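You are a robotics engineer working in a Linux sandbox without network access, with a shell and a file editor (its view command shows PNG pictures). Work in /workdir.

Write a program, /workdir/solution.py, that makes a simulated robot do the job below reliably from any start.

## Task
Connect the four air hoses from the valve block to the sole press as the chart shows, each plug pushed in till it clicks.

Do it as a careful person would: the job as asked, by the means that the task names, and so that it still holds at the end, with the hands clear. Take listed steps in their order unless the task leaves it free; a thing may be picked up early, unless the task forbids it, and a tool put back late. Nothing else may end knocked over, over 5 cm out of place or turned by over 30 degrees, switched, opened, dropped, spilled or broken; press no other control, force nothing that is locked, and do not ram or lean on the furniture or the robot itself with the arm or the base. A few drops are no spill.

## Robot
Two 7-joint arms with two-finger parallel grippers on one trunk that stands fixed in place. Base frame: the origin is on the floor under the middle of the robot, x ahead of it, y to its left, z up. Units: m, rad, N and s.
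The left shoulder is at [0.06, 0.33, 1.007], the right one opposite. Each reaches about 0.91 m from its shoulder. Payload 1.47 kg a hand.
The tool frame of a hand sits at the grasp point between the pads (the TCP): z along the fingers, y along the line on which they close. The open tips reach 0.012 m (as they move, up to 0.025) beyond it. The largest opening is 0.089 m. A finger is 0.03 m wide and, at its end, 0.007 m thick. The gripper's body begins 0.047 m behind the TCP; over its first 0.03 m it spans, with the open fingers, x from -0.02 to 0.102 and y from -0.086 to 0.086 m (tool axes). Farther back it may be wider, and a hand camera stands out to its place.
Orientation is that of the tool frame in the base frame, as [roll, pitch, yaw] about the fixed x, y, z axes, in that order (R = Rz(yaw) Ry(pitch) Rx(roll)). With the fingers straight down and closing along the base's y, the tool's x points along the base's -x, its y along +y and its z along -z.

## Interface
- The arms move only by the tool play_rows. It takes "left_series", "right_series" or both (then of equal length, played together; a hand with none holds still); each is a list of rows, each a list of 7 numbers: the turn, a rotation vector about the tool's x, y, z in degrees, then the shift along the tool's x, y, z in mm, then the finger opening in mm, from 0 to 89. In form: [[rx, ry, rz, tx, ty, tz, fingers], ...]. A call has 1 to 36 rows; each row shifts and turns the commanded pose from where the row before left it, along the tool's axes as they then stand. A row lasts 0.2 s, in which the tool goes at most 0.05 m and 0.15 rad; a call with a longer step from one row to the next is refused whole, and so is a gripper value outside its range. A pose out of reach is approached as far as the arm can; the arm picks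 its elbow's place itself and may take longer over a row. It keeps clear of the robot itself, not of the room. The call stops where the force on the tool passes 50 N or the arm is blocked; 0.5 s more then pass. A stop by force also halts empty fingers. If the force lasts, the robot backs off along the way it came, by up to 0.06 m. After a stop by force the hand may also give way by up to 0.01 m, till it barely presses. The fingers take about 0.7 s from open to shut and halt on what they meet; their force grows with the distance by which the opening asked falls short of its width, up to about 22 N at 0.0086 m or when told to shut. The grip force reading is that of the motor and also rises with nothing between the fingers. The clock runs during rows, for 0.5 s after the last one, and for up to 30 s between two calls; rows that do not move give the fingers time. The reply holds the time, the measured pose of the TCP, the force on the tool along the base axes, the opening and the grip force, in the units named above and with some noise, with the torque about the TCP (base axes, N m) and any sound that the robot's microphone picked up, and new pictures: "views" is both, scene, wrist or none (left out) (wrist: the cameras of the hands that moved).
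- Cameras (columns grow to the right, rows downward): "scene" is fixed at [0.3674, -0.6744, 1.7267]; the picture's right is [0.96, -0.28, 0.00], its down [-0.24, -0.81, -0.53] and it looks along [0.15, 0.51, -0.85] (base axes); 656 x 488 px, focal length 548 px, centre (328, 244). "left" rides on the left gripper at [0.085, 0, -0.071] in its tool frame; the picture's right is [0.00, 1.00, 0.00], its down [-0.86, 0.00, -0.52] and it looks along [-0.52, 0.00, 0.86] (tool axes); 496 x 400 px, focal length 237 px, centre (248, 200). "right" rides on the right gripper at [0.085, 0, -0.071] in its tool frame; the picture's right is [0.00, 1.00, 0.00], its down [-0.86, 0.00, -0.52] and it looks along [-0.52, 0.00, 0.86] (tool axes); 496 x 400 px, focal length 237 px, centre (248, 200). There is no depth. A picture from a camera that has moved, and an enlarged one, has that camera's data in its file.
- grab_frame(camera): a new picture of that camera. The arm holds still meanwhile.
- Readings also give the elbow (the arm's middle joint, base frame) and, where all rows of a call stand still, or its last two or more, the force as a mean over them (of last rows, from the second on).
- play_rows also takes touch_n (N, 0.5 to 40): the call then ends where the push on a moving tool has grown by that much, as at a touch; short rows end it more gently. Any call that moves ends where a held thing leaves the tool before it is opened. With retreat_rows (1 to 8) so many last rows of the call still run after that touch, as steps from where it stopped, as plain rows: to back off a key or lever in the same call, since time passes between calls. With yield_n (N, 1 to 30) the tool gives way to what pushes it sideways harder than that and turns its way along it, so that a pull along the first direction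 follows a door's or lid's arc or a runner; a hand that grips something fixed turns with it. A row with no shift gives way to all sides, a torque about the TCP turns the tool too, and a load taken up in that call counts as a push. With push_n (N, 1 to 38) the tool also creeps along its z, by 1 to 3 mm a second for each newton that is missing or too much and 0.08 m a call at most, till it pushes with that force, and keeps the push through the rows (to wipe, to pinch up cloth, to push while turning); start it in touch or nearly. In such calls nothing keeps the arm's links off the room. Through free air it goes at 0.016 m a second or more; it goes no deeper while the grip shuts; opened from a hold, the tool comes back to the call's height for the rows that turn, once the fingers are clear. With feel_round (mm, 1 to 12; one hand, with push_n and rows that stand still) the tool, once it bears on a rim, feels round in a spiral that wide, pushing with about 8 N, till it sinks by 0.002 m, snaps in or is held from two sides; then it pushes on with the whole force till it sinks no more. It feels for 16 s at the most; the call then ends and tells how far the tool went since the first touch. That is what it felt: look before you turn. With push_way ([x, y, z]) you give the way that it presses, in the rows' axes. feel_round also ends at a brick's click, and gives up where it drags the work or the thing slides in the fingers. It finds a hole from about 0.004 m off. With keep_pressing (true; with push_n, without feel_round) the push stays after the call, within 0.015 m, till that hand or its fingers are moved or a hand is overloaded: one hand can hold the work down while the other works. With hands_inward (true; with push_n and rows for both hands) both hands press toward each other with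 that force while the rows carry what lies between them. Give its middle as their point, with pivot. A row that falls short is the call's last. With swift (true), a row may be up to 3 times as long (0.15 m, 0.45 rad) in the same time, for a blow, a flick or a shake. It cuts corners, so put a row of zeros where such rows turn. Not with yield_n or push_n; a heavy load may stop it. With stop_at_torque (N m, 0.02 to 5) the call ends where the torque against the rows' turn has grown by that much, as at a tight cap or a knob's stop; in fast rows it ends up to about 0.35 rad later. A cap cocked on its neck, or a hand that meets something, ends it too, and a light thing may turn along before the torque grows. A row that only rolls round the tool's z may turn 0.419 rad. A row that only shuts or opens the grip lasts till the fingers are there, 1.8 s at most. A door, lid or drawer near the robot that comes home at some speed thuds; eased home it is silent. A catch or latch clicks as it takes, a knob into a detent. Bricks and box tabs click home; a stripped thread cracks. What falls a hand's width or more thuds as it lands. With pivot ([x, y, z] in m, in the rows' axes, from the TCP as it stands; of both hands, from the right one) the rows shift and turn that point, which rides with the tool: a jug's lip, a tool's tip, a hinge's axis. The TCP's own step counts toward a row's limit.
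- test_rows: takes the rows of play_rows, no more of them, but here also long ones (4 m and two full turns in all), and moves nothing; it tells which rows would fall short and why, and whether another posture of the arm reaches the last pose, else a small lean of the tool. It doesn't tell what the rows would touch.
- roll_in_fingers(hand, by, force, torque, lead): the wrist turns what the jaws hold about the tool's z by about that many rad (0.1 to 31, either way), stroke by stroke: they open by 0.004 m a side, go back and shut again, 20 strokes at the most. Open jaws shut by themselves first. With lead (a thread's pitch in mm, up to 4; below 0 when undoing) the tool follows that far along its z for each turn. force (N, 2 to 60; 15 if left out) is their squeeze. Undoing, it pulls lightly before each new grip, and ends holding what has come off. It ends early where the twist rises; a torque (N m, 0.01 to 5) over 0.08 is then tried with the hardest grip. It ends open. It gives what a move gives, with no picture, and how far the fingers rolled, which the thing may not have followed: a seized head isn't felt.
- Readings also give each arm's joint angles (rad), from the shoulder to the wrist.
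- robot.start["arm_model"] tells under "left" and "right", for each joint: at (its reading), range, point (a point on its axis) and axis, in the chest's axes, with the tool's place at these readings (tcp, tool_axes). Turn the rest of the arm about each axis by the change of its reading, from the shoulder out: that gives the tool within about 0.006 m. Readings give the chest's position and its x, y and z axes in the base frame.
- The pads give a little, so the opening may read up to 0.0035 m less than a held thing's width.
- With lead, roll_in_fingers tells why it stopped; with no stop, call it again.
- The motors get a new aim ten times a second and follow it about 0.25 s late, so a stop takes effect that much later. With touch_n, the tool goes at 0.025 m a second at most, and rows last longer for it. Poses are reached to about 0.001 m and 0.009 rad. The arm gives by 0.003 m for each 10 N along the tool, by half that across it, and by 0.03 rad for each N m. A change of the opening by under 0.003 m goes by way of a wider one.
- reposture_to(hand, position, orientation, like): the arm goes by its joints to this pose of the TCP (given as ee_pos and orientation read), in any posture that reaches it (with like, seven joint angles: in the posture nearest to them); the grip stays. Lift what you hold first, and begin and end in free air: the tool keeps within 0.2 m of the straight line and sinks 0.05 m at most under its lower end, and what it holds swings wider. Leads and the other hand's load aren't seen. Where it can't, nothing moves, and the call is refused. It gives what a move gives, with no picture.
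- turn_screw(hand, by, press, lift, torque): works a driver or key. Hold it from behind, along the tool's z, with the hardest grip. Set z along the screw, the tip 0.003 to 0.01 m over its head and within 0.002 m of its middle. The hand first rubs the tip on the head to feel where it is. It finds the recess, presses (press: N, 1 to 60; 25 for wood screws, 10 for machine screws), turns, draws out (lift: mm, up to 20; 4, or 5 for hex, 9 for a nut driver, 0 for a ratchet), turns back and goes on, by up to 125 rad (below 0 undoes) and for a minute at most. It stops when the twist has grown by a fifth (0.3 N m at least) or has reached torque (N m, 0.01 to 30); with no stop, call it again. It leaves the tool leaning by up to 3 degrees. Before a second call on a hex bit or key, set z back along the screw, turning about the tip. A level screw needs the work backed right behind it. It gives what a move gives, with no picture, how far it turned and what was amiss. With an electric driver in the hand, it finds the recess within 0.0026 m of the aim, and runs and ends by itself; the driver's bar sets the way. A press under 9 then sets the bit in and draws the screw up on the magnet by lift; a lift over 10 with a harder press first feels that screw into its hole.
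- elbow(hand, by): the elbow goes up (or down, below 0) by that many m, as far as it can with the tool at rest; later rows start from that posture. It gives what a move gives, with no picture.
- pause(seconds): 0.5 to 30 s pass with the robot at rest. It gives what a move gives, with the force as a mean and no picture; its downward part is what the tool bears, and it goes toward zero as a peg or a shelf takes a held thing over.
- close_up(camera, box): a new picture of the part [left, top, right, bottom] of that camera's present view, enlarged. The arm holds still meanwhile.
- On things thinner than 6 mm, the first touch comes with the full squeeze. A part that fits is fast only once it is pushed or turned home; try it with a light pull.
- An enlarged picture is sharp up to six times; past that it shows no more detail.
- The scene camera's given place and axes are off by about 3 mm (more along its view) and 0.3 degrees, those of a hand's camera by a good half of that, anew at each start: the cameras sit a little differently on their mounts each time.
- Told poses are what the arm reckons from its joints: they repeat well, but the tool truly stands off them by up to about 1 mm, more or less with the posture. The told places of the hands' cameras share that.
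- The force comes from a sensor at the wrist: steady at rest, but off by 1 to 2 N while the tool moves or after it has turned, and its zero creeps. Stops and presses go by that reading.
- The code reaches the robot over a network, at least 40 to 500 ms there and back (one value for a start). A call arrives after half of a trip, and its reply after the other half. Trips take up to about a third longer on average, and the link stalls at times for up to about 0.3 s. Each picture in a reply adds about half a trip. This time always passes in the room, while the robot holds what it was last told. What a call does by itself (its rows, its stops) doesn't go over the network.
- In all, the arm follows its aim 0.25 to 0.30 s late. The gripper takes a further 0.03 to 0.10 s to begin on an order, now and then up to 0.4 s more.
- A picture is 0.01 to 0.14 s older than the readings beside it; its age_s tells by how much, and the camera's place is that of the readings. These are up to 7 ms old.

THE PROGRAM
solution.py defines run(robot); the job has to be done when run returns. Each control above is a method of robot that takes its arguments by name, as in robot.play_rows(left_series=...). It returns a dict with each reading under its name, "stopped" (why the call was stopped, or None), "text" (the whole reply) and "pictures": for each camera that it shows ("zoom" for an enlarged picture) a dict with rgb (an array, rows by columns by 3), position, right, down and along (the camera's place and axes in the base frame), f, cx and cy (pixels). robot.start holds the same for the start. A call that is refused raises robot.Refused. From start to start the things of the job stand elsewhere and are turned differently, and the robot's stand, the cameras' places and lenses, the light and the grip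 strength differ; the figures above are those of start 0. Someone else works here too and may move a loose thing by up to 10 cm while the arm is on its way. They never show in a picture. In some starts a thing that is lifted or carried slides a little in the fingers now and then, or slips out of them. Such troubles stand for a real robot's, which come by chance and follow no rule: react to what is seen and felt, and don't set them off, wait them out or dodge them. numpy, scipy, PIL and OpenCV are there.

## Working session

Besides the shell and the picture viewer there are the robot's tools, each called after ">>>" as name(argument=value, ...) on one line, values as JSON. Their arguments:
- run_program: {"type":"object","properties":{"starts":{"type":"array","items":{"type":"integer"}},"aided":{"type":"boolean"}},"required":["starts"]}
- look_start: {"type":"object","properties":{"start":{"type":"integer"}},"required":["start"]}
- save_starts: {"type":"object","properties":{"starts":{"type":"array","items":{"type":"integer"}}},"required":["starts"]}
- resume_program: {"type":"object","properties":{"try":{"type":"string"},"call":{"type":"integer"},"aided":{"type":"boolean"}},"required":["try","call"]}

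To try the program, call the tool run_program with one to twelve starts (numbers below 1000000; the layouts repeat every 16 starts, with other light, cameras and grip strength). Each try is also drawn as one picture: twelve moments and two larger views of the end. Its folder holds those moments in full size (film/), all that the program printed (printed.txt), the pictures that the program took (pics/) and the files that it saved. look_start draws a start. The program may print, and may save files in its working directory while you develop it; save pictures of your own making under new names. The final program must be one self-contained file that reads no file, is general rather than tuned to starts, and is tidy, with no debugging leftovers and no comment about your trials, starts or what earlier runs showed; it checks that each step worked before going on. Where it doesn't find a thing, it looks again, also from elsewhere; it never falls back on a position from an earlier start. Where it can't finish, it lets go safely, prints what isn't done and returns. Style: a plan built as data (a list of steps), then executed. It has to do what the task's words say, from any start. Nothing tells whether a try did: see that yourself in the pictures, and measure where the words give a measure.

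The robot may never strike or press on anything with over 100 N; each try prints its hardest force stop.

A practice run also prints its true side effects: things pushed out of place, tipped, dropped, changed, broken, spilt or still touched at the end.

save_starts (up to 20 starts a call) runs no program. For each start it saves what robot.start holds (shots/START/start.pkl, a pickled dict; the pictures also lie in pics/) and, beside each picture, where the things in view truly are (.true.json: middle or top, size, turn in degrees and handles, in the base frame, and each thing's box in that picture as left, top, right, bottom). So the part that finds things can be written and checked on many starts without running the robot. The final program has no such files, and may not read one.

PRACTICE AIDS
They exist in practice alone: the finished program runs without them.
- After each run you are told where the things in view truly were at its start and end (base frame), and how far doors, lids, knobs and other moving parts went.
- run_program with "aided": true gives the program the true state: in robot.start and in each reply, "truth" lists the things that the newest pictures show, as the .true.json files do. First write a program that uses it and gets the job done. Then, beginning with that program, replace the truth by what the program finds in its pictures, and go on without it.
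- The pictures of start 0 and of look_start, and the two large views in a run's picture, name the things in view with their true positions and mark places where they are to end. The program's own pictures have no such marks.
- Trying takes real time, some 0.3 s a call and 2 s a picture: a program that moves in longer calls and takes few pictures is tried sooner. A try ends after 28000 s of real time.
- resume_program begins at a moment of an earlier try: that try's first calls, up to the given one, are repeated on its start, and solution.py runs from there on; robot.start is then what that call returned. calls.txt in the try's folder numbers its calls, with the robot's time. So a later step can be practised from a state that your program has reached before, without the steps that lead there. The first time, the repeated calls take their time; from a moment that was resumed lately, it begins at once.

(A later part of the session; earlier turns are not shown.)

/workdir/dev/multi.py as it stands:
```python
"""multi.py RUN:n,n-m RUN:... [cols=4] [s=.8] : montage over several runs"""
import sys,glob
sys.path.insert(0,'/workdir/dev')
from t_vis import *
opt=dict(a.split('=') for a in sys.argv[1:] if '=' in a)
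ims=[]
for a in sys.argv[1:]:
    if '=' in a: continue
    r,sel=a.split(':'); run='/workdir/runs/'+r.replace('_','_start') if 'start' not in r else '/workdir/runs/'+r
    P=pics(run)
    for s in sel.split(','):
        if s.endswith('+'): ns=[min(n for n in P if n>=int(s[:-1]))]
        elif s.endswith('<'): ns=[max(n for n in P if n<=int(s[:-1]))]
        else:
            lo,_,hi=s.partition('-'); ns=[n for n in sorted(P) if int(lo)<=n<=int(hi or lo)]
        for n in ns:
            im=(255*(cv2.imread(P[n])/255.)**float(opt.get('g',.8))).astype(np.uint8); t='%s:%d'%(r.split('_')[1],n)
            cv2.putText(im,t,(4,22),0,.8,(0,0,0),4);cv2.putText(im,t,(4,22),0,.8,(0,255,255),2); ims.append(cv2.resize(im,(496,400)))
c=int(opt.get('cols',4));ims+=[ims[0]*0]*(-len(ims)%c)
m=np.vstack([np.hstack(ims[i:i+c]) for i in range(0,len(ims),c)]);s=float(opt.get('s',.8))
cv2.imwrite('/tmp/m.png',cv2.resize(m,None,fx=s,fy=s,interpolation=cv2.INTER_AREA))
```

View /tmp/m.png

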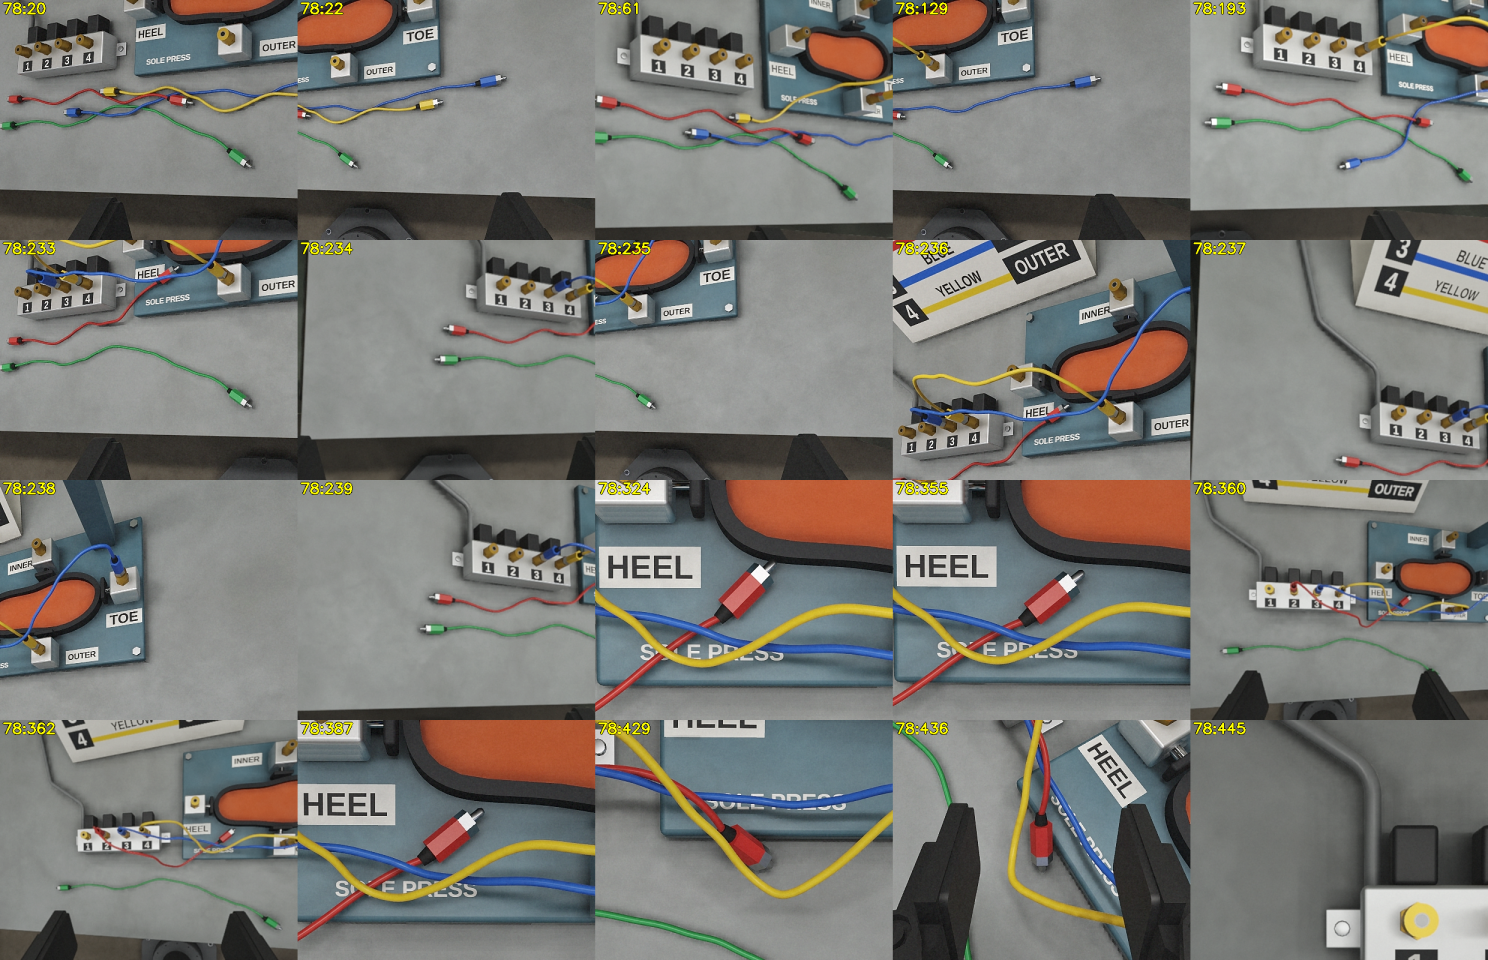

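```bash
cd /workdir && python dev/multi.py '041_78:716,718-722,728,730,733-734,746-748,762-764,778-786,796,836-843,894-899,904-911' cols=6 s=.5; awk '/#713 /,0' runs/041_start78/trace.txt | grep -vE "rests|supports|plug_in -> False|removals -> \[\]" | sed 's/the force on the tool changed by as much.*/touch/' | cut -c1-150 | head -130
```

```text
#713 t=1548 STEP ('red', 'HEEL', '2')
  #716 t=1552 measure_plug red -> None
  #718 t=1557 measure_plug red -> P([ 0.5338 -0.1316  0.7617] z=[-0.419 -0.736 -0.532] room 1.000)
  #719 t=1561 find_plugs red -> [P([ 0.5338 -0.1316  0.7617] z=[-0.419 -0.736 -0.532] room 1.000)]
  #719 t=1561 best_routes -> [R(right c3.0 l45 s260), R(left c3.9 l45 s200)]
  #722 t=1569 measure_plug red -> None
Setback: the red plug doesn't lie as it was seen.
#725 t=1582 STEP ('red', 'HEEL', '2')
  #728 t=1586 measure_plug red -> None
  #730 t=1590 measure_plug red -> P([ 0.5346 -0.1319  0.7604] z=[-0.42  -0.738 -0.528] room 1.000)
  #731 t=1595 find_plugs red -> [P([ 0.5346 -0.1319  0.7604] z=[-0.42  -0.738 -0.528] room 1.000)]
  #731 t=1595 removals -> [R(right c-0.0 l-70 s0), R(right c0.0 l70 s0), R(right c0.1 l-70 s0), R(left c0.1 l70 s0)]
  #734 t=1601 measure_plug red -> None
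Setback: the red plug doesn't lie as it was seen.
#737 t=1612 STEP ('red', 'HEEL', '2')
  #740 t=1616 measure_plug red -> None
  #742 t=1620 measure_plug red -> P([ 0.5344 -0.1318  0.7602] z=[-0.428 -0.739 -0.52 ] room 1.000)
  #743 t=1625 find_plugs red -> [P([ 0.5344 -0.1318  0.7602] z=[-0.428 -0.739 -0.52 ] room 1.000)]
  #743 t=1625 removals -> [R(right c-0.0 l-88 s0), R(right c0.0 l88 s0), R(right c0.0 l-70 s0), R(right c0.3 l-88 s0)]
  #746 t=1630 measure_plug red -> P([ 0.5352 -0.1335  0.7555] z=[-0.44  -0.786 -0.434] room 1.000)
  #748 t=1634 measure_plug red -> P([ 0.536  -0.1336  0.7566] z=[-0.434 -0.776 -0.457] room 1.000)
   #753 play_rows stopped in row 14 (right hand): touch
   #755 grip right 0 [ 0.5453 -0.1169  0.79  ] w 0.0 17.4 q [ 0.18  0.36  0.22  2.24  1.05  0.27 -1.68]
Setback: the right fingers shut on nothing.
   #756 grip right 0.024 [ 0.5458 -0.1157  0.7902] w 0.0239 0.1 q [ 0.18  0.37  0.22  2.24  1.05  0.27 -1.68]
#759 t=1664 STEP ('red', 'HEEL', '2')
  #762 t=1668 measure_plug red -> None
  #764 t=1672 measure_plug red -> P([ 0.5343 -0.1341  0.7568] z=[-0.448 -0.798 -0.402] room 1.000)
  #765 t=1676 find_plugs red -> [P([ 0.5343 -0.1341  0.7568] z=[-0.448 -0.798 -0.402] room 1.000)]
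  #765 t=1676 strokes -> [R(right c-0.0 l0 s0), R(left c-0.0 l0 s0), R(right c-0.0 l0 s0), R(left c-0.0 l0 s0)]
   #769 play_rows stopped in row 14 (right hand): touch
  #772 t=1698 rake -> True
   #773 grip right 0.024 [ 0.5018 -0.1227  0.7962] w 0.0239 0.1 q [ 0.27  0.33  0.17  2.17 -0.1   0.65 -2.28]
#776 t=1715 STEP ('red', 'HEEL', '2')
  #779 t=1719 measure_plug red -> P([ 0.5354 -0.1341  0.752 ] z=[-0.548 -0.781  0.299] room 1.000)
  #780 t=1723 find_plugs red -> [P([ 0.5354 -0.1341  0.752 ] z=[-0.548 -0.781  0.299] room 1.000)]
  #780 t=1723 best_routes -> []
  #780 t=1723 removals -> [R(right c0.5 l-70 s0), R(left c0.6 l-70 s0), R(right c0.8 l-70 s0), R(right c0.8 l-50 s0)]
  #783 t=1730 measure_plug red -> P([ 0.5349 -0.135   0.7553] z=[-0.44  -0.81  -0.389] room 1.000)
Setback: the red plug doesn't lie as it was seen.
   #788 REFUSED reposture_to it found no way there; nothing moved
  #793 t=1760 inspect -> None
#794 t=1764 STEP ('red', 'HEEL', '2')
  #797 t=1768 measure_plug red -> P([ 0.5352 -0.1341  0.7523] z=[-0.547 -0.783  0.297] room 1.000)
  #798 t=1772 find_plugs red -> [P([ 0.5352 -0.1341  0.7523] z=[-0.547 -0.783  0.297] room 1.000)]
  #798 t=1772 lay_aside -> False
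  #798 t=1772 strokes -> [R(right c-0.0 l0 s0), R(left c-0.0 l0 s0), R(right c-0.0 l0 s0), R(left c-0.0 l0 s0)]
   #802 play_rows stopped in row 12 (right hand): touch
  #805 t=1794 rake -> True
   #806 grip right 0.024 [ 0.5085 -0.1091  0.7946] w 0.0237 0.1 q [ 0.39  0.36  0.07  2.12 -0.04  0.67 -1.95]
#809 t=1811 STEP ('red', 'HEEL', '2')
  #812 t=1815 measure_plug red -> P([ 0.5346 -0.1349  0.7549] z=[-0.465 -0.79  -0.399] room 1.000)
  #813 t=1819 find_plugs red -> [P([ 0.5346 -0.1349  0.7549] z=[-0.465 -0.79  -0.399] room 1.000)]
  #820 t=1832 removals -> [R(right c-0.1 l-88 s0), R(right c-0.1 l88 s0), R(left c-0.0 l-88 s0), R(left c0.0 l88 s0)]
   #828 grip right 0 [ 0.559  -0.0973  0.7971] w 0.0055 24.1 q [ 0.38  0.47  0.05  1.94 -0.01  0.7  -0.6 ]
   #829 play_rows stopped in row 17 (right hand): touch
   #830 play_rows stopped in row 13 (right hand): touch
  #830 t=1867 lay_down -> None
  #830 t=1867 draw_out -> True
   #831 grip right 0.024 [ 0.5184 -0.0738  0.8424] w 0.0237 0.0 q [ 0.4   0.32  0.11  2.01 -0.04  0.78 -0.72]
#834 t=1883 STEP ('red', 'HEEL', '2')
  #837 t=1887 measure_plug red -> P([ 0.536  -0.1283  0.757 ] z=[-0.413 -0.776 -0.476] room 1.000)
  #838 t=1890 find_plugs red -> [P([ 0.536  -0.1283  0.757 ] z=[-0.413 -0.776 -0.476] room 1.000)]
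  #838 t=1890 best_routes -> [R(right c3.1 l45 s260), R(left c4.0 l45 s200)]
  #841 t=1898 measure_plug red -> P([ 0.5368 -0.1285  0.7572] z=[-0.401 -0.797 -0.452] room 1.000)
  #843 t=1901 measure_plug red -> None
Setback: the red plug doesn't lie as it was seen.
#846 t=1919 STEP ('red', 'HEEL', '2')
  #870 t=1956 find_plugs red -> []
  #877 t=1970 removals -> [R(right c0.5 l-88 s0), R(right c0.5 l88 s0), R(right c0.8 l-88 s0), R(right c0.8 l-70 s0)]
   #884 play_rows stopped in row 16 (right hand): touch
   #886 grip right 0 [ 0.6192 -0.1913  0.7909] w 0.0097 24.3 q [ 0.2   0.57  0.04  1.78  0.02  0.78 -1.28]
   #887 play_rows stopped in row 1 (right hand): touch
   #888 play_rows stopped in row 2 (right hand): touch
  #888 t=2001 lay_down -> None
  #888 t=2001 draw_out -> True
   #889 grip right 0.024 [ 0.6192 -0.1913  0.7908] w 0.0244 0.1 q [ 0.2   0.57  0.04  1.78  0.02  0.78 -1.27]
#892 t=2018 STEP ('red', 'HEEL', '2')
  #895 t=2021 measure_plug red -> P([ 0.536  -0.1283  0.7569] z=[-0.415 -0.78  -0.469] room 1.000)
  #896 t=2025 find_plugs red -> [P([ 0.536  -0.1283  0.7569] z=[-0.415 -0.78  -0.469] room 1.000)]
  #896 t=2025 removals -> [R(right c0.2 l70 s0), R(left c0.3 l70 s0), R(right c0.3 l-70 s0), R(right c0.3 l-50 s0)]
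  #899 t=2033 measure_plug red -> P([ 0.5378 -0.125   0.7476] z=[-0.452 -0.885  0.112] room 1.000)
Setback: the red plug doesn't lie as it was seen.
#902 t=2046 STEP ('red', 'HEEL', '2')
  #905 t=2050 measure_plug red -> P([ 0.5363 -0.1281  0.7568] z=[-0.42  -0.782 -0.46 ] room 1.000)
  #906 t=2053 find_plugs red -> [P([ 0.5363 -0.1281  0.7568] z=[-0.42  -0.782 -0.46 ] room 1.000)]
  #906 t=2053 removals -> [R(right c-0.0 l-88 s0), R(right c0.0 l88 s0), R(right c0.1 l-70 s0), R(right c0.2 l-70 s0)]
  #909 t=2061 measure_plug red -> P([ 0.5358 -0.1283  0.7567] z=[-0.4   -0.785 -0.473] room 1.000)
  #911 t=2064 measure_plug red -> P([ 0.5361 -0.1278  0.7574] z=[-0.402 -0.785 -0.472] room 1.000)
   #915 play_rows stopped in row 15 (right hand): touch
   #917 grip right 0 [ 0.5454 -0.1105  0.7911] w 0.0 18.3 q [ 0.19  0.37  0.22  2.23  1.07  0.3  -1.72]
Setback: the right fingers shut on nothing.
   #918 grip right 0.024 [ 0.5454 -0.1105  0.7912] w 0.0239 0.0 q [ 0.19  0.37  0.22  2.23  1.07  0.3  -1.72]
  #930 t=2110 inspect -> None
#931 t=2113 STEP ('red', 'HEEL', '2')
  #934 t=2117 measure_plug red -> None
  #936 t=2122 measure_plug red -> None
  #938 t=2126 measure_plug red -> P([ 0.5329 -0.1344  0.7552] z=[-0.527 -0.753 -0.394] room 1.000)
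  #939 t=2129 find_plugs red -> [P([ 0.5329 -0.1344  0.7552] z=[-0.527 -0.753 -0.394] room 1.000)]
  #939 t=2129 strokes -> [R(right c-0.0 l0 s0), R(left c-0.0 l0 s0), R(right c-0.0 l0 s0), R(left c-0.0 l0 s0)]
   #943 play_rows stopped in row 14 (right hand): touch
   #945 play_rows stopped in row 4 (right hand): the force on the tool passed its limit at 50 N (the readings are from after the stop); the commanded 
  #946 t=2148 rake -> True
   #947 grip right 0.024 [ 0.5346 -0.1346  0.7971] w 0.0239 0.1 q [ 0.34  0.38  0.06  2.07 -0.04  0.68 -2.03]
#950 t=2165 STEP ('red', 'HEEL', '2')
  #953 t=2168 measure_plug red -> P([ 0.5359 -0.1345  0.7512] z=[-0.596 -0.751  0.286] room 1.000)
  #954 t=2172 find_plugs red -> [P([ 0.5359 -0.1345  0.7512] z=[-0.596 -0.751  0.286] room 1.000)]
  #961 t=2186 removals -> [R(right c0.5 l88 s0), R(right c0.5 l-88 s0), R(right c0.8 l70 s0), R(right c0.8 l88 s0)]
   #968 play_rows stopped in row 10 (right hand): touch
   #969 play_rows stopped in row 3 (right hand): touch
   #970 play_rows stopped in row 4 (right hand): touch
   #972 grip right 0 [ 0.6829 -0.1346  0.8005] w 0.0 19.6 q [ 0.33  0.81 -0.02  1.35 -0.02  0.98  1.41]
Setback: the right fingers shut on nothing.
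   #973 grip right 0.024 [ 0.6829 -0.1346  0.7997] w 0.0239 0.2 q [ 0.33  0.81 -0.02  1.35 -0.02  0.98  1.41]
#976 t=2234 STEP ('red', 'HEEL', '2')
  #979 t=2238 measure_plug red -> P([ 0.5357 -0.1348  0.7516] z=[-0.597 -0.754  0.274] room 1.000)
  #980 t=2242 find_plugs red -> [P([ 0.5357 -0.1348  0.7516] z=[-0.597 -0.754  0.274] room 1.000)]
  #980 t=2242 best_routes -> []
  #980 t=2242 removals -> [R(right c0.6 l-70 s0), R(left c0.7 l-70 s0), R(right c0.7 l-50 s0), R(right c0.9 l-50 s0)]
  #983 t=2249 measure_plug red -> P([ 0.5351 -0.1355  0.7563] z=[-0.469 -0.764 -0.444] room 1.000)
Setback: the red plug doesn't lie as it was seen.
#986 t=2260 STEP ('red', 'HEEL', '2')
  #989 t=2263 measure_plug red -> P([ 0.5358 -0.1348  0.7512] z=[-0.596 -0.749  0.289] room 1.000)
  #990 t=2267 find_plugs red -> [P([ 0.5358 -0.1348  0.7512] z=[-0.596 -0.749  0.289] room 1.000)]
  #990 t=2267 lay_aside -> False
  #990 t=2267 strokes -> [R(right c-0.0 l0 s0), R(left c-0.0 l0 s0), R(right c-0.0 l0 s0), R(left c-0.0 l0 s0)]
   #994 play_rows stopped in row 12 (right hand): touch
  #997 t=2290 rake -> True
   #998 grip right 0.024 [ 0.5096 -0.1111  0.7934] w 0.0237 0.1 q [ 0.38  0.36  0.07  2.12 -0.04  0.66 -1.97]
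#1001 t=2306 STEP ('red', 'HEEL', '2')
```

View /tmp/m.png

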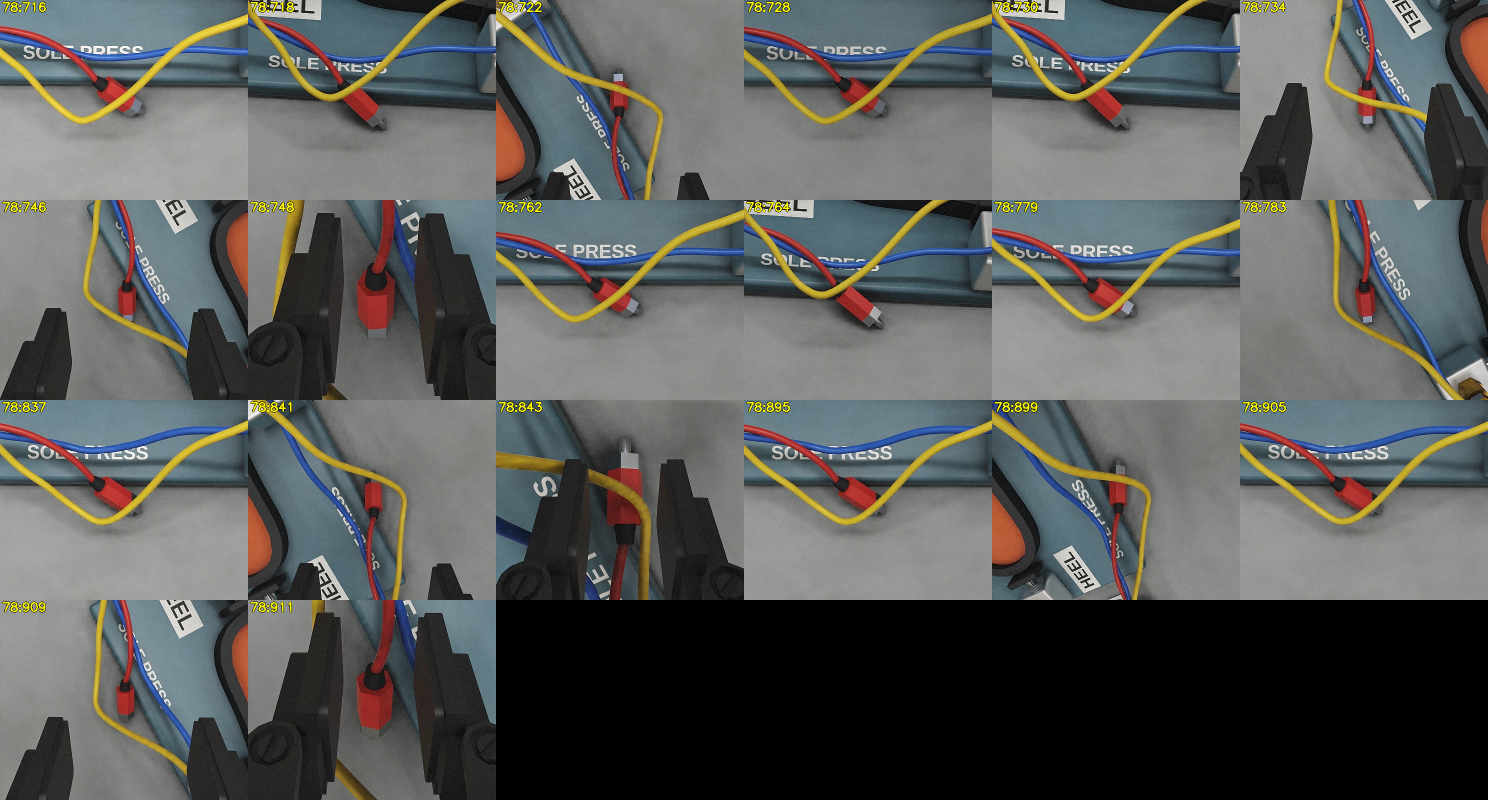

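```bash
cd /workdir && cat dev/p2_vision.py | sed -n 1,420p
```

```text
# ---------------------------------------------------------------- pictures

# Hue, half its range in degrees, and the least saturation.
TINTS = dict(red=(-3, 14, 0.3), yellow=(52, 11, 0.3), green=(137, 24, 0.3), blue=(224, 15, 0.36),
             brass=(41, 13, 0.27))


class View:
    """A picture with its camera."""

    def __init__(self, shot, gains=1.0, offset=(0, 0, 0)):
        self.axes = np.column_stack([shot["right"], shot["down"], shot["along"]])
        self.eye = np.asarray(shot["position"]) + self.axes @ offset
        self.focal = shot["f"]
        self.centre = np.array([shot["cx"], shot["cy"]]) - 0.5
        self.rgb = cv2.GaussianBlur((shot["rgb"] * gains).astype(np.float32), (0, 0), 0.7)
        self.hsv = cv2.cvtColor(self.rgb, cv2.COLOR_RGB2HSV)
        self.bright = np.ascontiguousarray(self.hsv[..., 2])
        self.size = np.array(self.bright.shape[::-1])
        self.tints = {}

    def project(self, points):
        local = (points - self.eye) @ self.axes
        return self.centre + self.focal * local[..., :2] / np.maximum(local[..., 2:], 1e-3)

    def shows(self, points, border=0):
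        pixels = self.project(points)
        return np.all((pixels >= border) & (pixels <= self.size - 1 - border), axis=-1)

    def ray(self, pixels):
        flat = (np.asarray(pixels) - self.centre) / self.focal
        return unit(flat @ self.axes[:, :2].T + self.axes[:, 2])

    def on_level(self, pixels, level):
        ray = self.ray(pixels)
        return self.eye + ray * (level - self.eye[2]) / np.minimum(ray[..., 2:], -1e-3)

    def grain(self, point):
        """The size of a pixel at that point."""
        return (point - self.eye) @ self.axes[:, 2] / self.focal

    def tint(self, name):
        """How strongly each pixel has this colour."""
        if name not in self.tints:
            hue, spread, least = TINTS[name]
            off = np.abs((self.hsv[..., 0] - hue + 180) % 360 - 180)
            saturation = self.hsv[..., 1]
            self.tints[name] = (saturation * self.bright * np.clip((spread - off) / 4 + 0.5, 0, 1)
                                * np.clip(2 * saturation / least - 0.8, 0, 1))
        return self.tints[name]

    def mask(self, name):
        tint = self.tint(name)
        nearby = cv2.dilate(tint, np.ones((5, 5)))
        vivid = self.hsv[..., 1] > TINTS[name][2]
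        return ((tint > np.maximum(14, 0.35 * nearby)) & vivid).astype(np.uint8)

    def read(self, image, points):
        return sample(image, self.project(points))


def sample(image, pixels):
    grid = np.asarray(pixels, np.float32)
    flat = grid.reshape(-1, grid.shape[-2], 2)
    return cv2.remap(np.asarray(image, np.float32), flat, None, cv2.INTER_LINEAR,
                     borderMode=cv2.BORDER_REPLICATE).reshape(grid.shape[:-1] + image.shape[2:])


def blobs(mask, least=1):
    """The pixels (column, row) of each connected part of a mask."""
    count, labels, stats, _ = cv2.connectedComponentsWithStats(mask.astype(np.uint8))
    found = []
    for label in range(1, count):
        left, top, width, height, area = stats[label]
        if area >= least:
            part = labels[top:top + height, left:left + width] == label
            found.append(np.argwhere(part)[:, ::-1] + (left, top))
    return found


def grey_gains(rgb):
    """The channel gains that take a camera's colour cast off the grey things that it sees."""
    pixels = rgb.reshape(-1, 3)[::5].astype(float)
    gains = np.ones(3)
    for tolerance in (0.25, 0.12):
        even = pixels * gains
        grey = (np.ptp(even, axis=1) < tolerance * even.max(1)) & (np.abs(even.max(1) - 155) < 85)
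        if grey.any():
            gains = 1 / np.median(pixels[grey] / pixels[grey].mean(1, keepdims=True), axis=0)
    return gains


def finger_corner(bright, near, side):
    """By how many pixels an open finger's back looks ragged, and the pixel of its tip's outer corner."""
    first, fine = near + (-side * 30, -14), 8
    rows, columns = np.mgrid[:44 * fine, :60 * fine] / fine
    patch = sample(bright, first + np.dstack([side * columns, rows]))
    patch -= np.percentile(patch, 8)
    behind = cv2.dilate(patch, np.ones((6 * fine + 1,) * 2))
    finger = max(blobs(patch < np.maximum(25, 0.4 * behind)), key=len)
    outer = np.zeros(len(patch))
    np.maximum.at(outer, finger[:, 1], finger[:, 0])
    top = np.argmax(np.bincount(finger[:, 1]) > 6 * fine)
    flank = np.arange(top + 3 * fine, min(top + 17 * fine, len(patch)))
    if top == 0 or len(flank) < 8 * fine:
        return np.inf, near
    low, corner, high = np.percentile(outer[flank] - FINGER_SLANT * (flank - top), (20, 50, 80))
    return (high - low) / fine, first + np.array([side * corner, top]) / fine


def mount_offset(views):
    """How far a hand's camera sits from its told place, judged by the open fingertips, or None."""
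    view, pictures = views[0], [view.bright for view in views]
    corners = []
    for side in (-1, 1):
        tip = OPEN_TIPS_MIDDLE + (side * OPEN_TIPS_SPAN / 2, 0, 0)
        ragged, corner = best_first(finger_corner(bright, view.centre + view.focal * tip[:2] / tip[2], side)
                                    for bright in pictures + [np.max(pictures, axis=0)])[0]
        if ragged > 0.8:
            return None
        corners.append(corner)
    span, skew = corners[1] - corners[0]
    middle = np.r_[np.mean(corners, axis=0) - view.centre, view.focal] * OPEN_TIPS_SPAN / span
    return OPEN_TIPS_MIDDLE - middle if abs(skew) < 2.5 else None


# ---------------------------------------------------------------- finding the fixtures

def spot_fixture(view, fixture, bench):
    """The rough pose of a fixture from the pattern of its brass sockets, or None."""
    pattern = np.array(list(fixture["ports"].values()))
    level = bench + pattern[0, 2] - SOCKET_HEIGHT / 2
    spots = []
    for blob in blobs(cv2.morphologyEx(view.mask("brass"), cv2.MORPH_CLOSE, np.ones((2, 2))), 6):
        spot = view.on_level(blob.mean(0), level)
        if 0.009 < (np.ptp(blob, axis=0).max() + 1) * view.grain(spot) < 0.045:
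            spots.append(spot)
    best, least = None, 0.008
    span = pattern[-1] - pattern[0]
    for first, last in itertools.permutations(spots, 2):
        yaw = wrap(heading(last - first) - heading(span))
        if abs(length(last - first) - length(span)) > 0.015 or abs(yaw) > np.pi / 3:
            continue
        axes = turn(yaw * UP)
        pose = Pose((first + last - axes @ (pattern[0] + pattern[-1])) / 2, axes)
        miss = length(placed(pose, pattern)[:, None] - spots).min(1).max()
        if miss < least:
            best, least = Pose(np.r_[pose.place[:2], bench], axes), miss
    return best


def socket_mouth(view, near, reach):
    """The pixel of the socket's hole nearest to a point, and how clearly it shows (up to 1)."""
    cell = 0.0005
    half = int((reach + 0.01) / cell)
    rows, columns = np.mgrid[-half:half + 1, -half:half + 1] * cell
    grid = near + np.dstack([rows, columns, 0 * rows])
    brass = view.read(view.tint("brass"), grid)
    brass /= np.maximum(cv2.dilate(brass, np.ones((15, 15))), 30)
    radius = np.hypot(*np.mgrid[-18:19, -18:19]) * cell
    face, hole = (radius > 0.005) & (radius < 0.008), radius < 0.003
    inside = cv2.filter2D(brass, -1, hole / hole.sum())
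    angle = np.arctan2(*np.mgrid[-18:19, -18:19])
    sectors = [face & (np.cos(angle - k * np.pi / 3) > 0.8) for k in range(6)]
    around = np.array([cv2.filter2D(brass, -1, sector / sector.sum()) for sector in sectors])
    score = cv2.GaussianBlur((around.min(0) + around.mean(0)) / 2 - inside, (0, 0), 1)
    best = np.unravel_index(score.argmax(), score.shape)
    return view.project(grid[best]), score[best]


def measure_fixture(view, fixture, rough):
    """The pose of a fixture, with the bench's height, from the holes of its sockets, or None."""
    pattern = np.array(list(fixture["ports"].values()))
    mouths = [socket_mouth(view, port, 0.018) for port in placed(rough, pattern)]
    seen = [score > 0.3 for _, score in mouths]
    if sum(seen) < 3:
        return None
    pixels = np.array([pixel for pixel, _ in mouths])[seen]

    def pose(x):
        return Pose(rough.place + x[:3], turn(x[3] * UP) @ rough.axes)

    fit = least_squares(lambda x: (view.project(placed(pose(x), pattern[seen])) - pixels).ravel(),
                        np.zeros(4))
    return pose(fit.x) if np.abs(fit.fun).max() * view.grain(rough.place) < 0.0015 else None


# ---------------------------------------------------------------- reading the chart

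def print_pattern(ink):
    """Lettering cut to its outline and scaled, so that two can be compared by a dot product."""
    left, top, width, height = cv2.boundingRect(ink.astype(np.uint8))
    if width < 3 or height < 3:
        return np.zeros(32 * 96)
    cut = ink[top:top + height, left:left + width].astype(np.float32)
    cut = cv2.GaussianBlur(cut, (0, 0), height / 12, borderType=cv2.BORDER_CONSTANT)
    cut = cv2.resize(cut, (96, 32), interpolation=cv2.INTER_AREA).ravel()
    return unit(cut - cut.mean())


def read_labels(cells, words):
    """Which of the words stands in each black cell, or None where that isn't plain."""
    seen, known = [], []
    for cell in cells:
        dark = cell < np.mean(np.percentile(cell, (5, 95)))
        parts = blobs(dark, 50)
        if not parts:
            return None
        box = np.zeros(cell.shape, np.uint8)
        cv2.fillConvexPoly(box, cv2.convexHull(max(parts, key=len).astype(np.int32)), 1)
        seen.append(print_pattern(cv2.erode(box, np.ones((7, 7)), borderValue=0) & ~dark))
    for word in words:
        sheet = np.zeros((120, 500), np.uint8)
        cv2.putText(sheet, word, (20, 95), cv2.FONT_HERSHEY_SIMPLEX, 3, 1, 11)
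        known.append(print_pattern(sheet))
    likeness = np.array(seen) @ np.array(known).T
    ranked = sorted((sum(likeness[row, k] for row, k in enumerate(order)), order)
                    for order in itertools.permutations(range(len(words))))
    (second, _), (best, order) = ranked[-2:]
    plain = min(likeness[row, k] for row, k in enumerate(order)) > 0.5 and best > second + 0.2
    return [words[k] for k in order] if plain else None


def read_chart(view):
    """The chart's rows, one for each valve in turn, as (valve, hose colour, cylinder), or None."""
    bars = []
    for colour in COLOURS:
        lines = []
        for blob in blobs(view.mask(colour), 80):
            short, long = sorted(cv2.minAreaRect(blob.astype(np.float32))[1])
            if 7 * short < long < 40 * short and len(blob) > 0.7 * (short + 1) * (long + 1):
                middle = blob.mean(0)
                along = np.linalg.svd(blob - middle, full_matrices=False)[2][0]
                along *= np.sign((view.ray(middle - along) - view.ray(middle + along)) @ LEFT)
                lines.append((len(blob), colour, [middle - along * long / 2, middle + along * long / 2]))
        if not lines:
            return None
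        bars.append(max(lines, key=lambda line: line[0])[1:])
    across = bars[0][1][1] - bars[0][1][0]
    bars.sort(key=lambda bar: bar[1][0] @ (-across[1], across[0]))
    ends = np.float32([end for _, pair in bars for end in pair])
    square = np.float32([(x, 50 + 80 * row) for row in range(4) for x in (110, 430)])
    warp = cv2.findHomography(ends, square)[0]
    if warp is None or length(cv2.perspectiveTransform(ends[None], warp)[0] - square).max() > 10:
        return None
    rows = np.split(cv2.warpPerspective(view.bright, warp, (660, 320), borderValue=255), 4)
    cylinders = read_labels([row[:, 430:635] for row in rows], list(SOLE_PRESS["ports"]))
    return cylinders and list(zip(VALVE_BLOCK["ports"], [colour for colour, _ in bars], cylinders))


# ---------------------------------------------------------------- finding plugs

def spot_plugs(view, colour, level):
    """Rough poses of the plugs of one colour, taken to lie flat with their axis at that level."""
    mask = view.mask(colour)
    fine = cv2.resize(mask.astype(np.float32), None, fx=2, fy=2, interpolation=cv2.INTER_CUBIC) > 0.5
    pixels = np.dstack(np.meshgrid(np.arange(view.size[0]), np.arange(view.size[1])))
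    grain = cv2.resize(np.minimum(view.grain(view.on_level(pixels, level)), 0.004), None, fx=2, fy=2)
    thickness = cv2.distanceTransform(fine.astype(np.uint8), cv2.DIST_L2, 5) * grain / 2
    angles = np.radians(np.arange(0, 360, 4))
    along = np.array([toward(angle) for angle in angles])
    across = np.cross(UP, along)
    plugs = []
    for core in blobs(thickness > 0.0047, 3):
        centre = view.on_level((core.mean(0) - 0.5) / 2, level)
        if np.ptp(core, axis=0).max() * view.grain(centre) / 2 > 0.032:
            continue

        def mean(image, stations, sides):
            s, t = np.array(list(itertools.product(stations, sides))).T / 1000
            return view.read(image, centre + along[:, None] * s[:, None] + across[:, None] * t[:, None]).mean(1)

        light = mean(view.bright, (-6, 0, 6), (0,)).mean()
        body = mean(mask, (-10, -6, 6, 10), (-6, 0, 6))
        clear = 1 - mean(mask, (-8, 0, 8), (-12, -10, 10, 12))
        collar = 1 - mean(mask, (18, 21, 24, 27), (-2, 0, 2))
        boot = mean(view.bright < 0.5 * light, (-18, -16, -14), (-2, 0, 2))
        hose = np.max([mean(mask, (-23, -26, -29, -32), (side,)) * (1 - abs(side) / 10)
                       for side in range(-3, 4)], axis=0)
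        score = 2 * body + clear + collar + boot + hose
        best = score.argmax()
        if body[best] > 0.7 and clear[best] > 0.5 and hose[best] + boot[best] > 0.6:
            plugs.append((score[best], Pose(centre, axes_from(along[best], UP))))
    return [plug for _, plug in sorted(plugs, key=lambda pair: -pair[0])]


def is_new(plug, known):
    return all(length(plug.place - other.place) > 0.03 for other in known)


def lies_alike(plug, other, within):
    return length(plug.place - other.place) < within and plug.axes[:, 2] @ other.axes[:, 2] > 0.85


def room_beside(view, plug, colours):
    """How far from a plug's axis the nearest hose of these colours lies, where the fingers go."""
    sides = np.arange(-0.03, 0.0305, 0.001)
    grid = [[(HOSE_RADIUS - FLAT, side, station) for side in sides] for station in (-0.002, 0.003, 0.008)]
    points = placed(Pose(plug.place, axes_from(plug.axes[:, 2], UP)), grid)
    return min([np.abs(sides)[view.read(view.mask(colour), points).mean(0) > 0.3].min(initial=1)
                for colour in colours], default=1)


def trace_hose(views, colour, level):
    """Points in space on a hose: those that have its colour in all the views."""
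    masks = []
    for view in views:
        broad = cv2.morphologyEx(view.mask(colour), cv2.MORPH_OPEN, np.ones((25, 25)))
        thin = view.mask(colour) > cv2.dilate(broad, np.ones((15, 15)))
        masks.append(cv2.GaussianBlur(thin.astype(np.float32), (0, 0), 1.5))
    pixels = np.argwhere((masks[0] > 0.5) & (masks[0] > 0.9 * cv2.dilate(masks[0], np.ones((3, 3)))))[:, ::-1]
    if not len(pixels):
        return np.zeros((0, 3))
    pixels = pixels[::1 + len(pixels) // 1500]
    points = np.array([views[0].on_level(pixels, level + rise) for rise in np.arange(-0.03, 0.22, 0.001)])
    agreement = np.prod([view.read(mask, points) * view.shows(points)
                         for view, mask in zip(views[1:], masks[1:])], axis=0)
    plateau = agreement > 0.9 * agreement.max(0)
    lowest, highest = plateau.argmax(0), len(points) - 1 - plateau[::-1].argmax(0)
    sure = (agreement.max(0) > 0.3) & (highest - lowest < 35)
    return points[(lowest + highest) // 2, np.arange(len(pixels))][sure]


def hose_handles(points, anchor):
    """Poses on the plain and level parts of a traced hose, each after its run from the anchor."""
    points = np.r_[[anchor], points]
    apart = length(points[:, None] - points)
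    run = dijkstra(apart * (1 + np.minimum(apart, 0.1) / 0.3), indices=0)
    for k in np.unique(run // 0.012, return_index=True)[1]:
        near = apart[k] < 0.015
        spread = points[near] - points[near].mean(0)
        along = unit((run[near] - run[near].mean()) @ spread)
        plain = near.sum() > 10 and np.ptp(spread @ along) > 0.02 and length(np.cross(spread, along)).mean() < 0.002
        if plain and abs(along[2]) < 0.7 and run[k] > 0.18:
            yield run[k], Pose(points[near].mean(0), axes_from(along * (1, 1, 0), UP))


# ---------------------------------------------------------------- fitting shapes to edges

Edges = namedtuple("Edges", "points along inner tinted")


def edge(first, last, inner=None, count=7):
    """Points on a straight edge; with inner, the colour lies on that point's side of it."""
    first, last = np.asarray(first, float), np.asarray(last, float)
    points = first + np.linspace(0.12, 0.88, count)[:, None] * (last - first)
    return Edges(points, np.tile(unit(last - first), (count, 1)),
                 np.tile(first if inner is None else inner, (count, 1)), np.full(count, inner is not None))


def join(edges):
    return Edges(*(np.concatenate(part) for part in zip(*edges)))


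def plug_outline(eye, held=False):
    """The edges of a plug that show from eye, in its own axes; fingers shade a held one's sides."""
    faces = np.array([toward(k * np.pi / 3) for k in range(6)])
    facing = faces @ eye >= min(FLAT, max(faces @ eye))
    edges = []
    for k in range(6):
        before, after = (CORNER * toward((k + side) * np.pi / 3) for side in (-0.5, 0.5))
        if facing[k]:
            for station in (BODY, -BODY):
                edges.append(edge(before + station * UP, after + station * UP, FLAT * faces[k]))
            edges.append(edge(before + COLLAR * UP, after + COLLAR * UP, count=5))
        if facing[k] and facing[(k + 1) % 6]:
            edges.append(edge(after - BODY * UP, after + BODY * UP))
            edges.append(edge(after + BODY * UP, after + COLLAR * UP, count=5))
        elif (facing[k] or facing[(k + 1) % 6]) and not held:
            edges.append(edge(after - BODY * UP, after + BODY * UP, np.zeros(3), 14))
    if held:
        for side in (-PIN, PIN):
            rim = side * unit(np.cross(UP, eye))
            edges.append(edge(rim + (COLLAR + 0.002) * UP, rim + (TIP - 0.002) * UP))
    return join(edges)


def socket_outline(eye):
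    """The edges of a socket's brass that show from eye, from the middle of its top."""
    facing = heading(eye)
    edges = []
    for side in (-1, 1):
        rim = SOCKET_RADIUS * toward(facing + side * np.arccos(min(1, SOCKET_RADIUS / length(eye[:2]))))
        edges.append(edge(rim, rim - 0.013 * UP, -0.006 * UP, 16))
    far = facing + np.pi if eye[2] > 0 else facing
    arcs = [(SOCKET_RADIUS, far + np.linspace(-1.3, 1.3, 24), lambda point: point - 0.002 * UP)]
    if unit(eye)[2] > 0.15:
        arcs.append((RING_RADIUS, np.linspace(0, 2 * np.pi, 24, endpoint=False), lambda point: 2 * point))
    for radius, angles, inner in arcs:
        points = radius * np.array([toward(angle) for angle in angles])
        edges.append(Edges(points, unit(np.cross(UP, points)), inner(points), np.full(len(points), True)))
    return join(edges)


def trace_edges(view, colour, pose, edges, reach):
    """Search across each edge point: its pixel, the edge's normal, and how sure it is (0 to 1)."""
    pixels = view.project(placed(pose, edges.points))
    along = unit(view.project(placed(pose, edges.points + 1e-4 * edges.along)) - pixels)
    normal = along[:, ::-1] * (1, -1)
    inward = np.sum((view.project(placed(pose, edges.inner)) - pixels) * normal, axis=1) > 0
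    normal[inward] *= -1
    span = max(3.0, reach / view.grain(pose.place))
    offsets = np.arange(-np.ceil(span) - 4, np.ceil(span) + 4.1, 0.5)
    lines = pixels[:, None] + offsets[:, None] * normal[:, None]
    rgb = np.mean([sample(view.rgb, lines + k * along[:, None]) for k in range(-3, 4)], axis=0)
    rgb = cv2.blur(rgb, (3, 1))
    hue, saturation, bright = np.moveaxis(cv2.cvtColor(rgb, cv2.COLOR_RGB2HSV), 2, 0)
    off = np.abs((hue - TINTS[colour][0] + 180) % 360 - 180)
    tint = saturation * bright / (bright + 25) * np.clip((40 - off) / 20, 0, 1)
    slope = length(rgb[:, 6:-10] - rgb[:, 10:-6])
    contrast = slope / (bright[:, 8:-8] + 25)
    ends = (tint[:, 16:] < 0.6 * tint[:, :-16]) & (tint[:, :-16] > 0.1)
    sure = np.clip(contrast / 0.08 - 0.3, 0, 1) * np.where(edges.tinted[:, None] & ~ends, 0.2, 1)
    sure *= (slope >= np.roll(slope, 1, 1)) & (slope > np.roll(slope, -1, 1))
    sure[:, [0, -1]] = 0
    offsets = offsets[8:-8]
    best = np.argmax(sure * np.sqrt(contrast) * np.exp(-(offsets / span) ** 2), axis=1)
    index = np.arange(len(best))
    low, top, high = (slope[index, best + k] for k in (-1, 0, 1))
    shift = offsets[best] + 0.25 * np.clip((high - low) / np.maximum(2 * top - low - high, 1e-9), -1, 1)
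```

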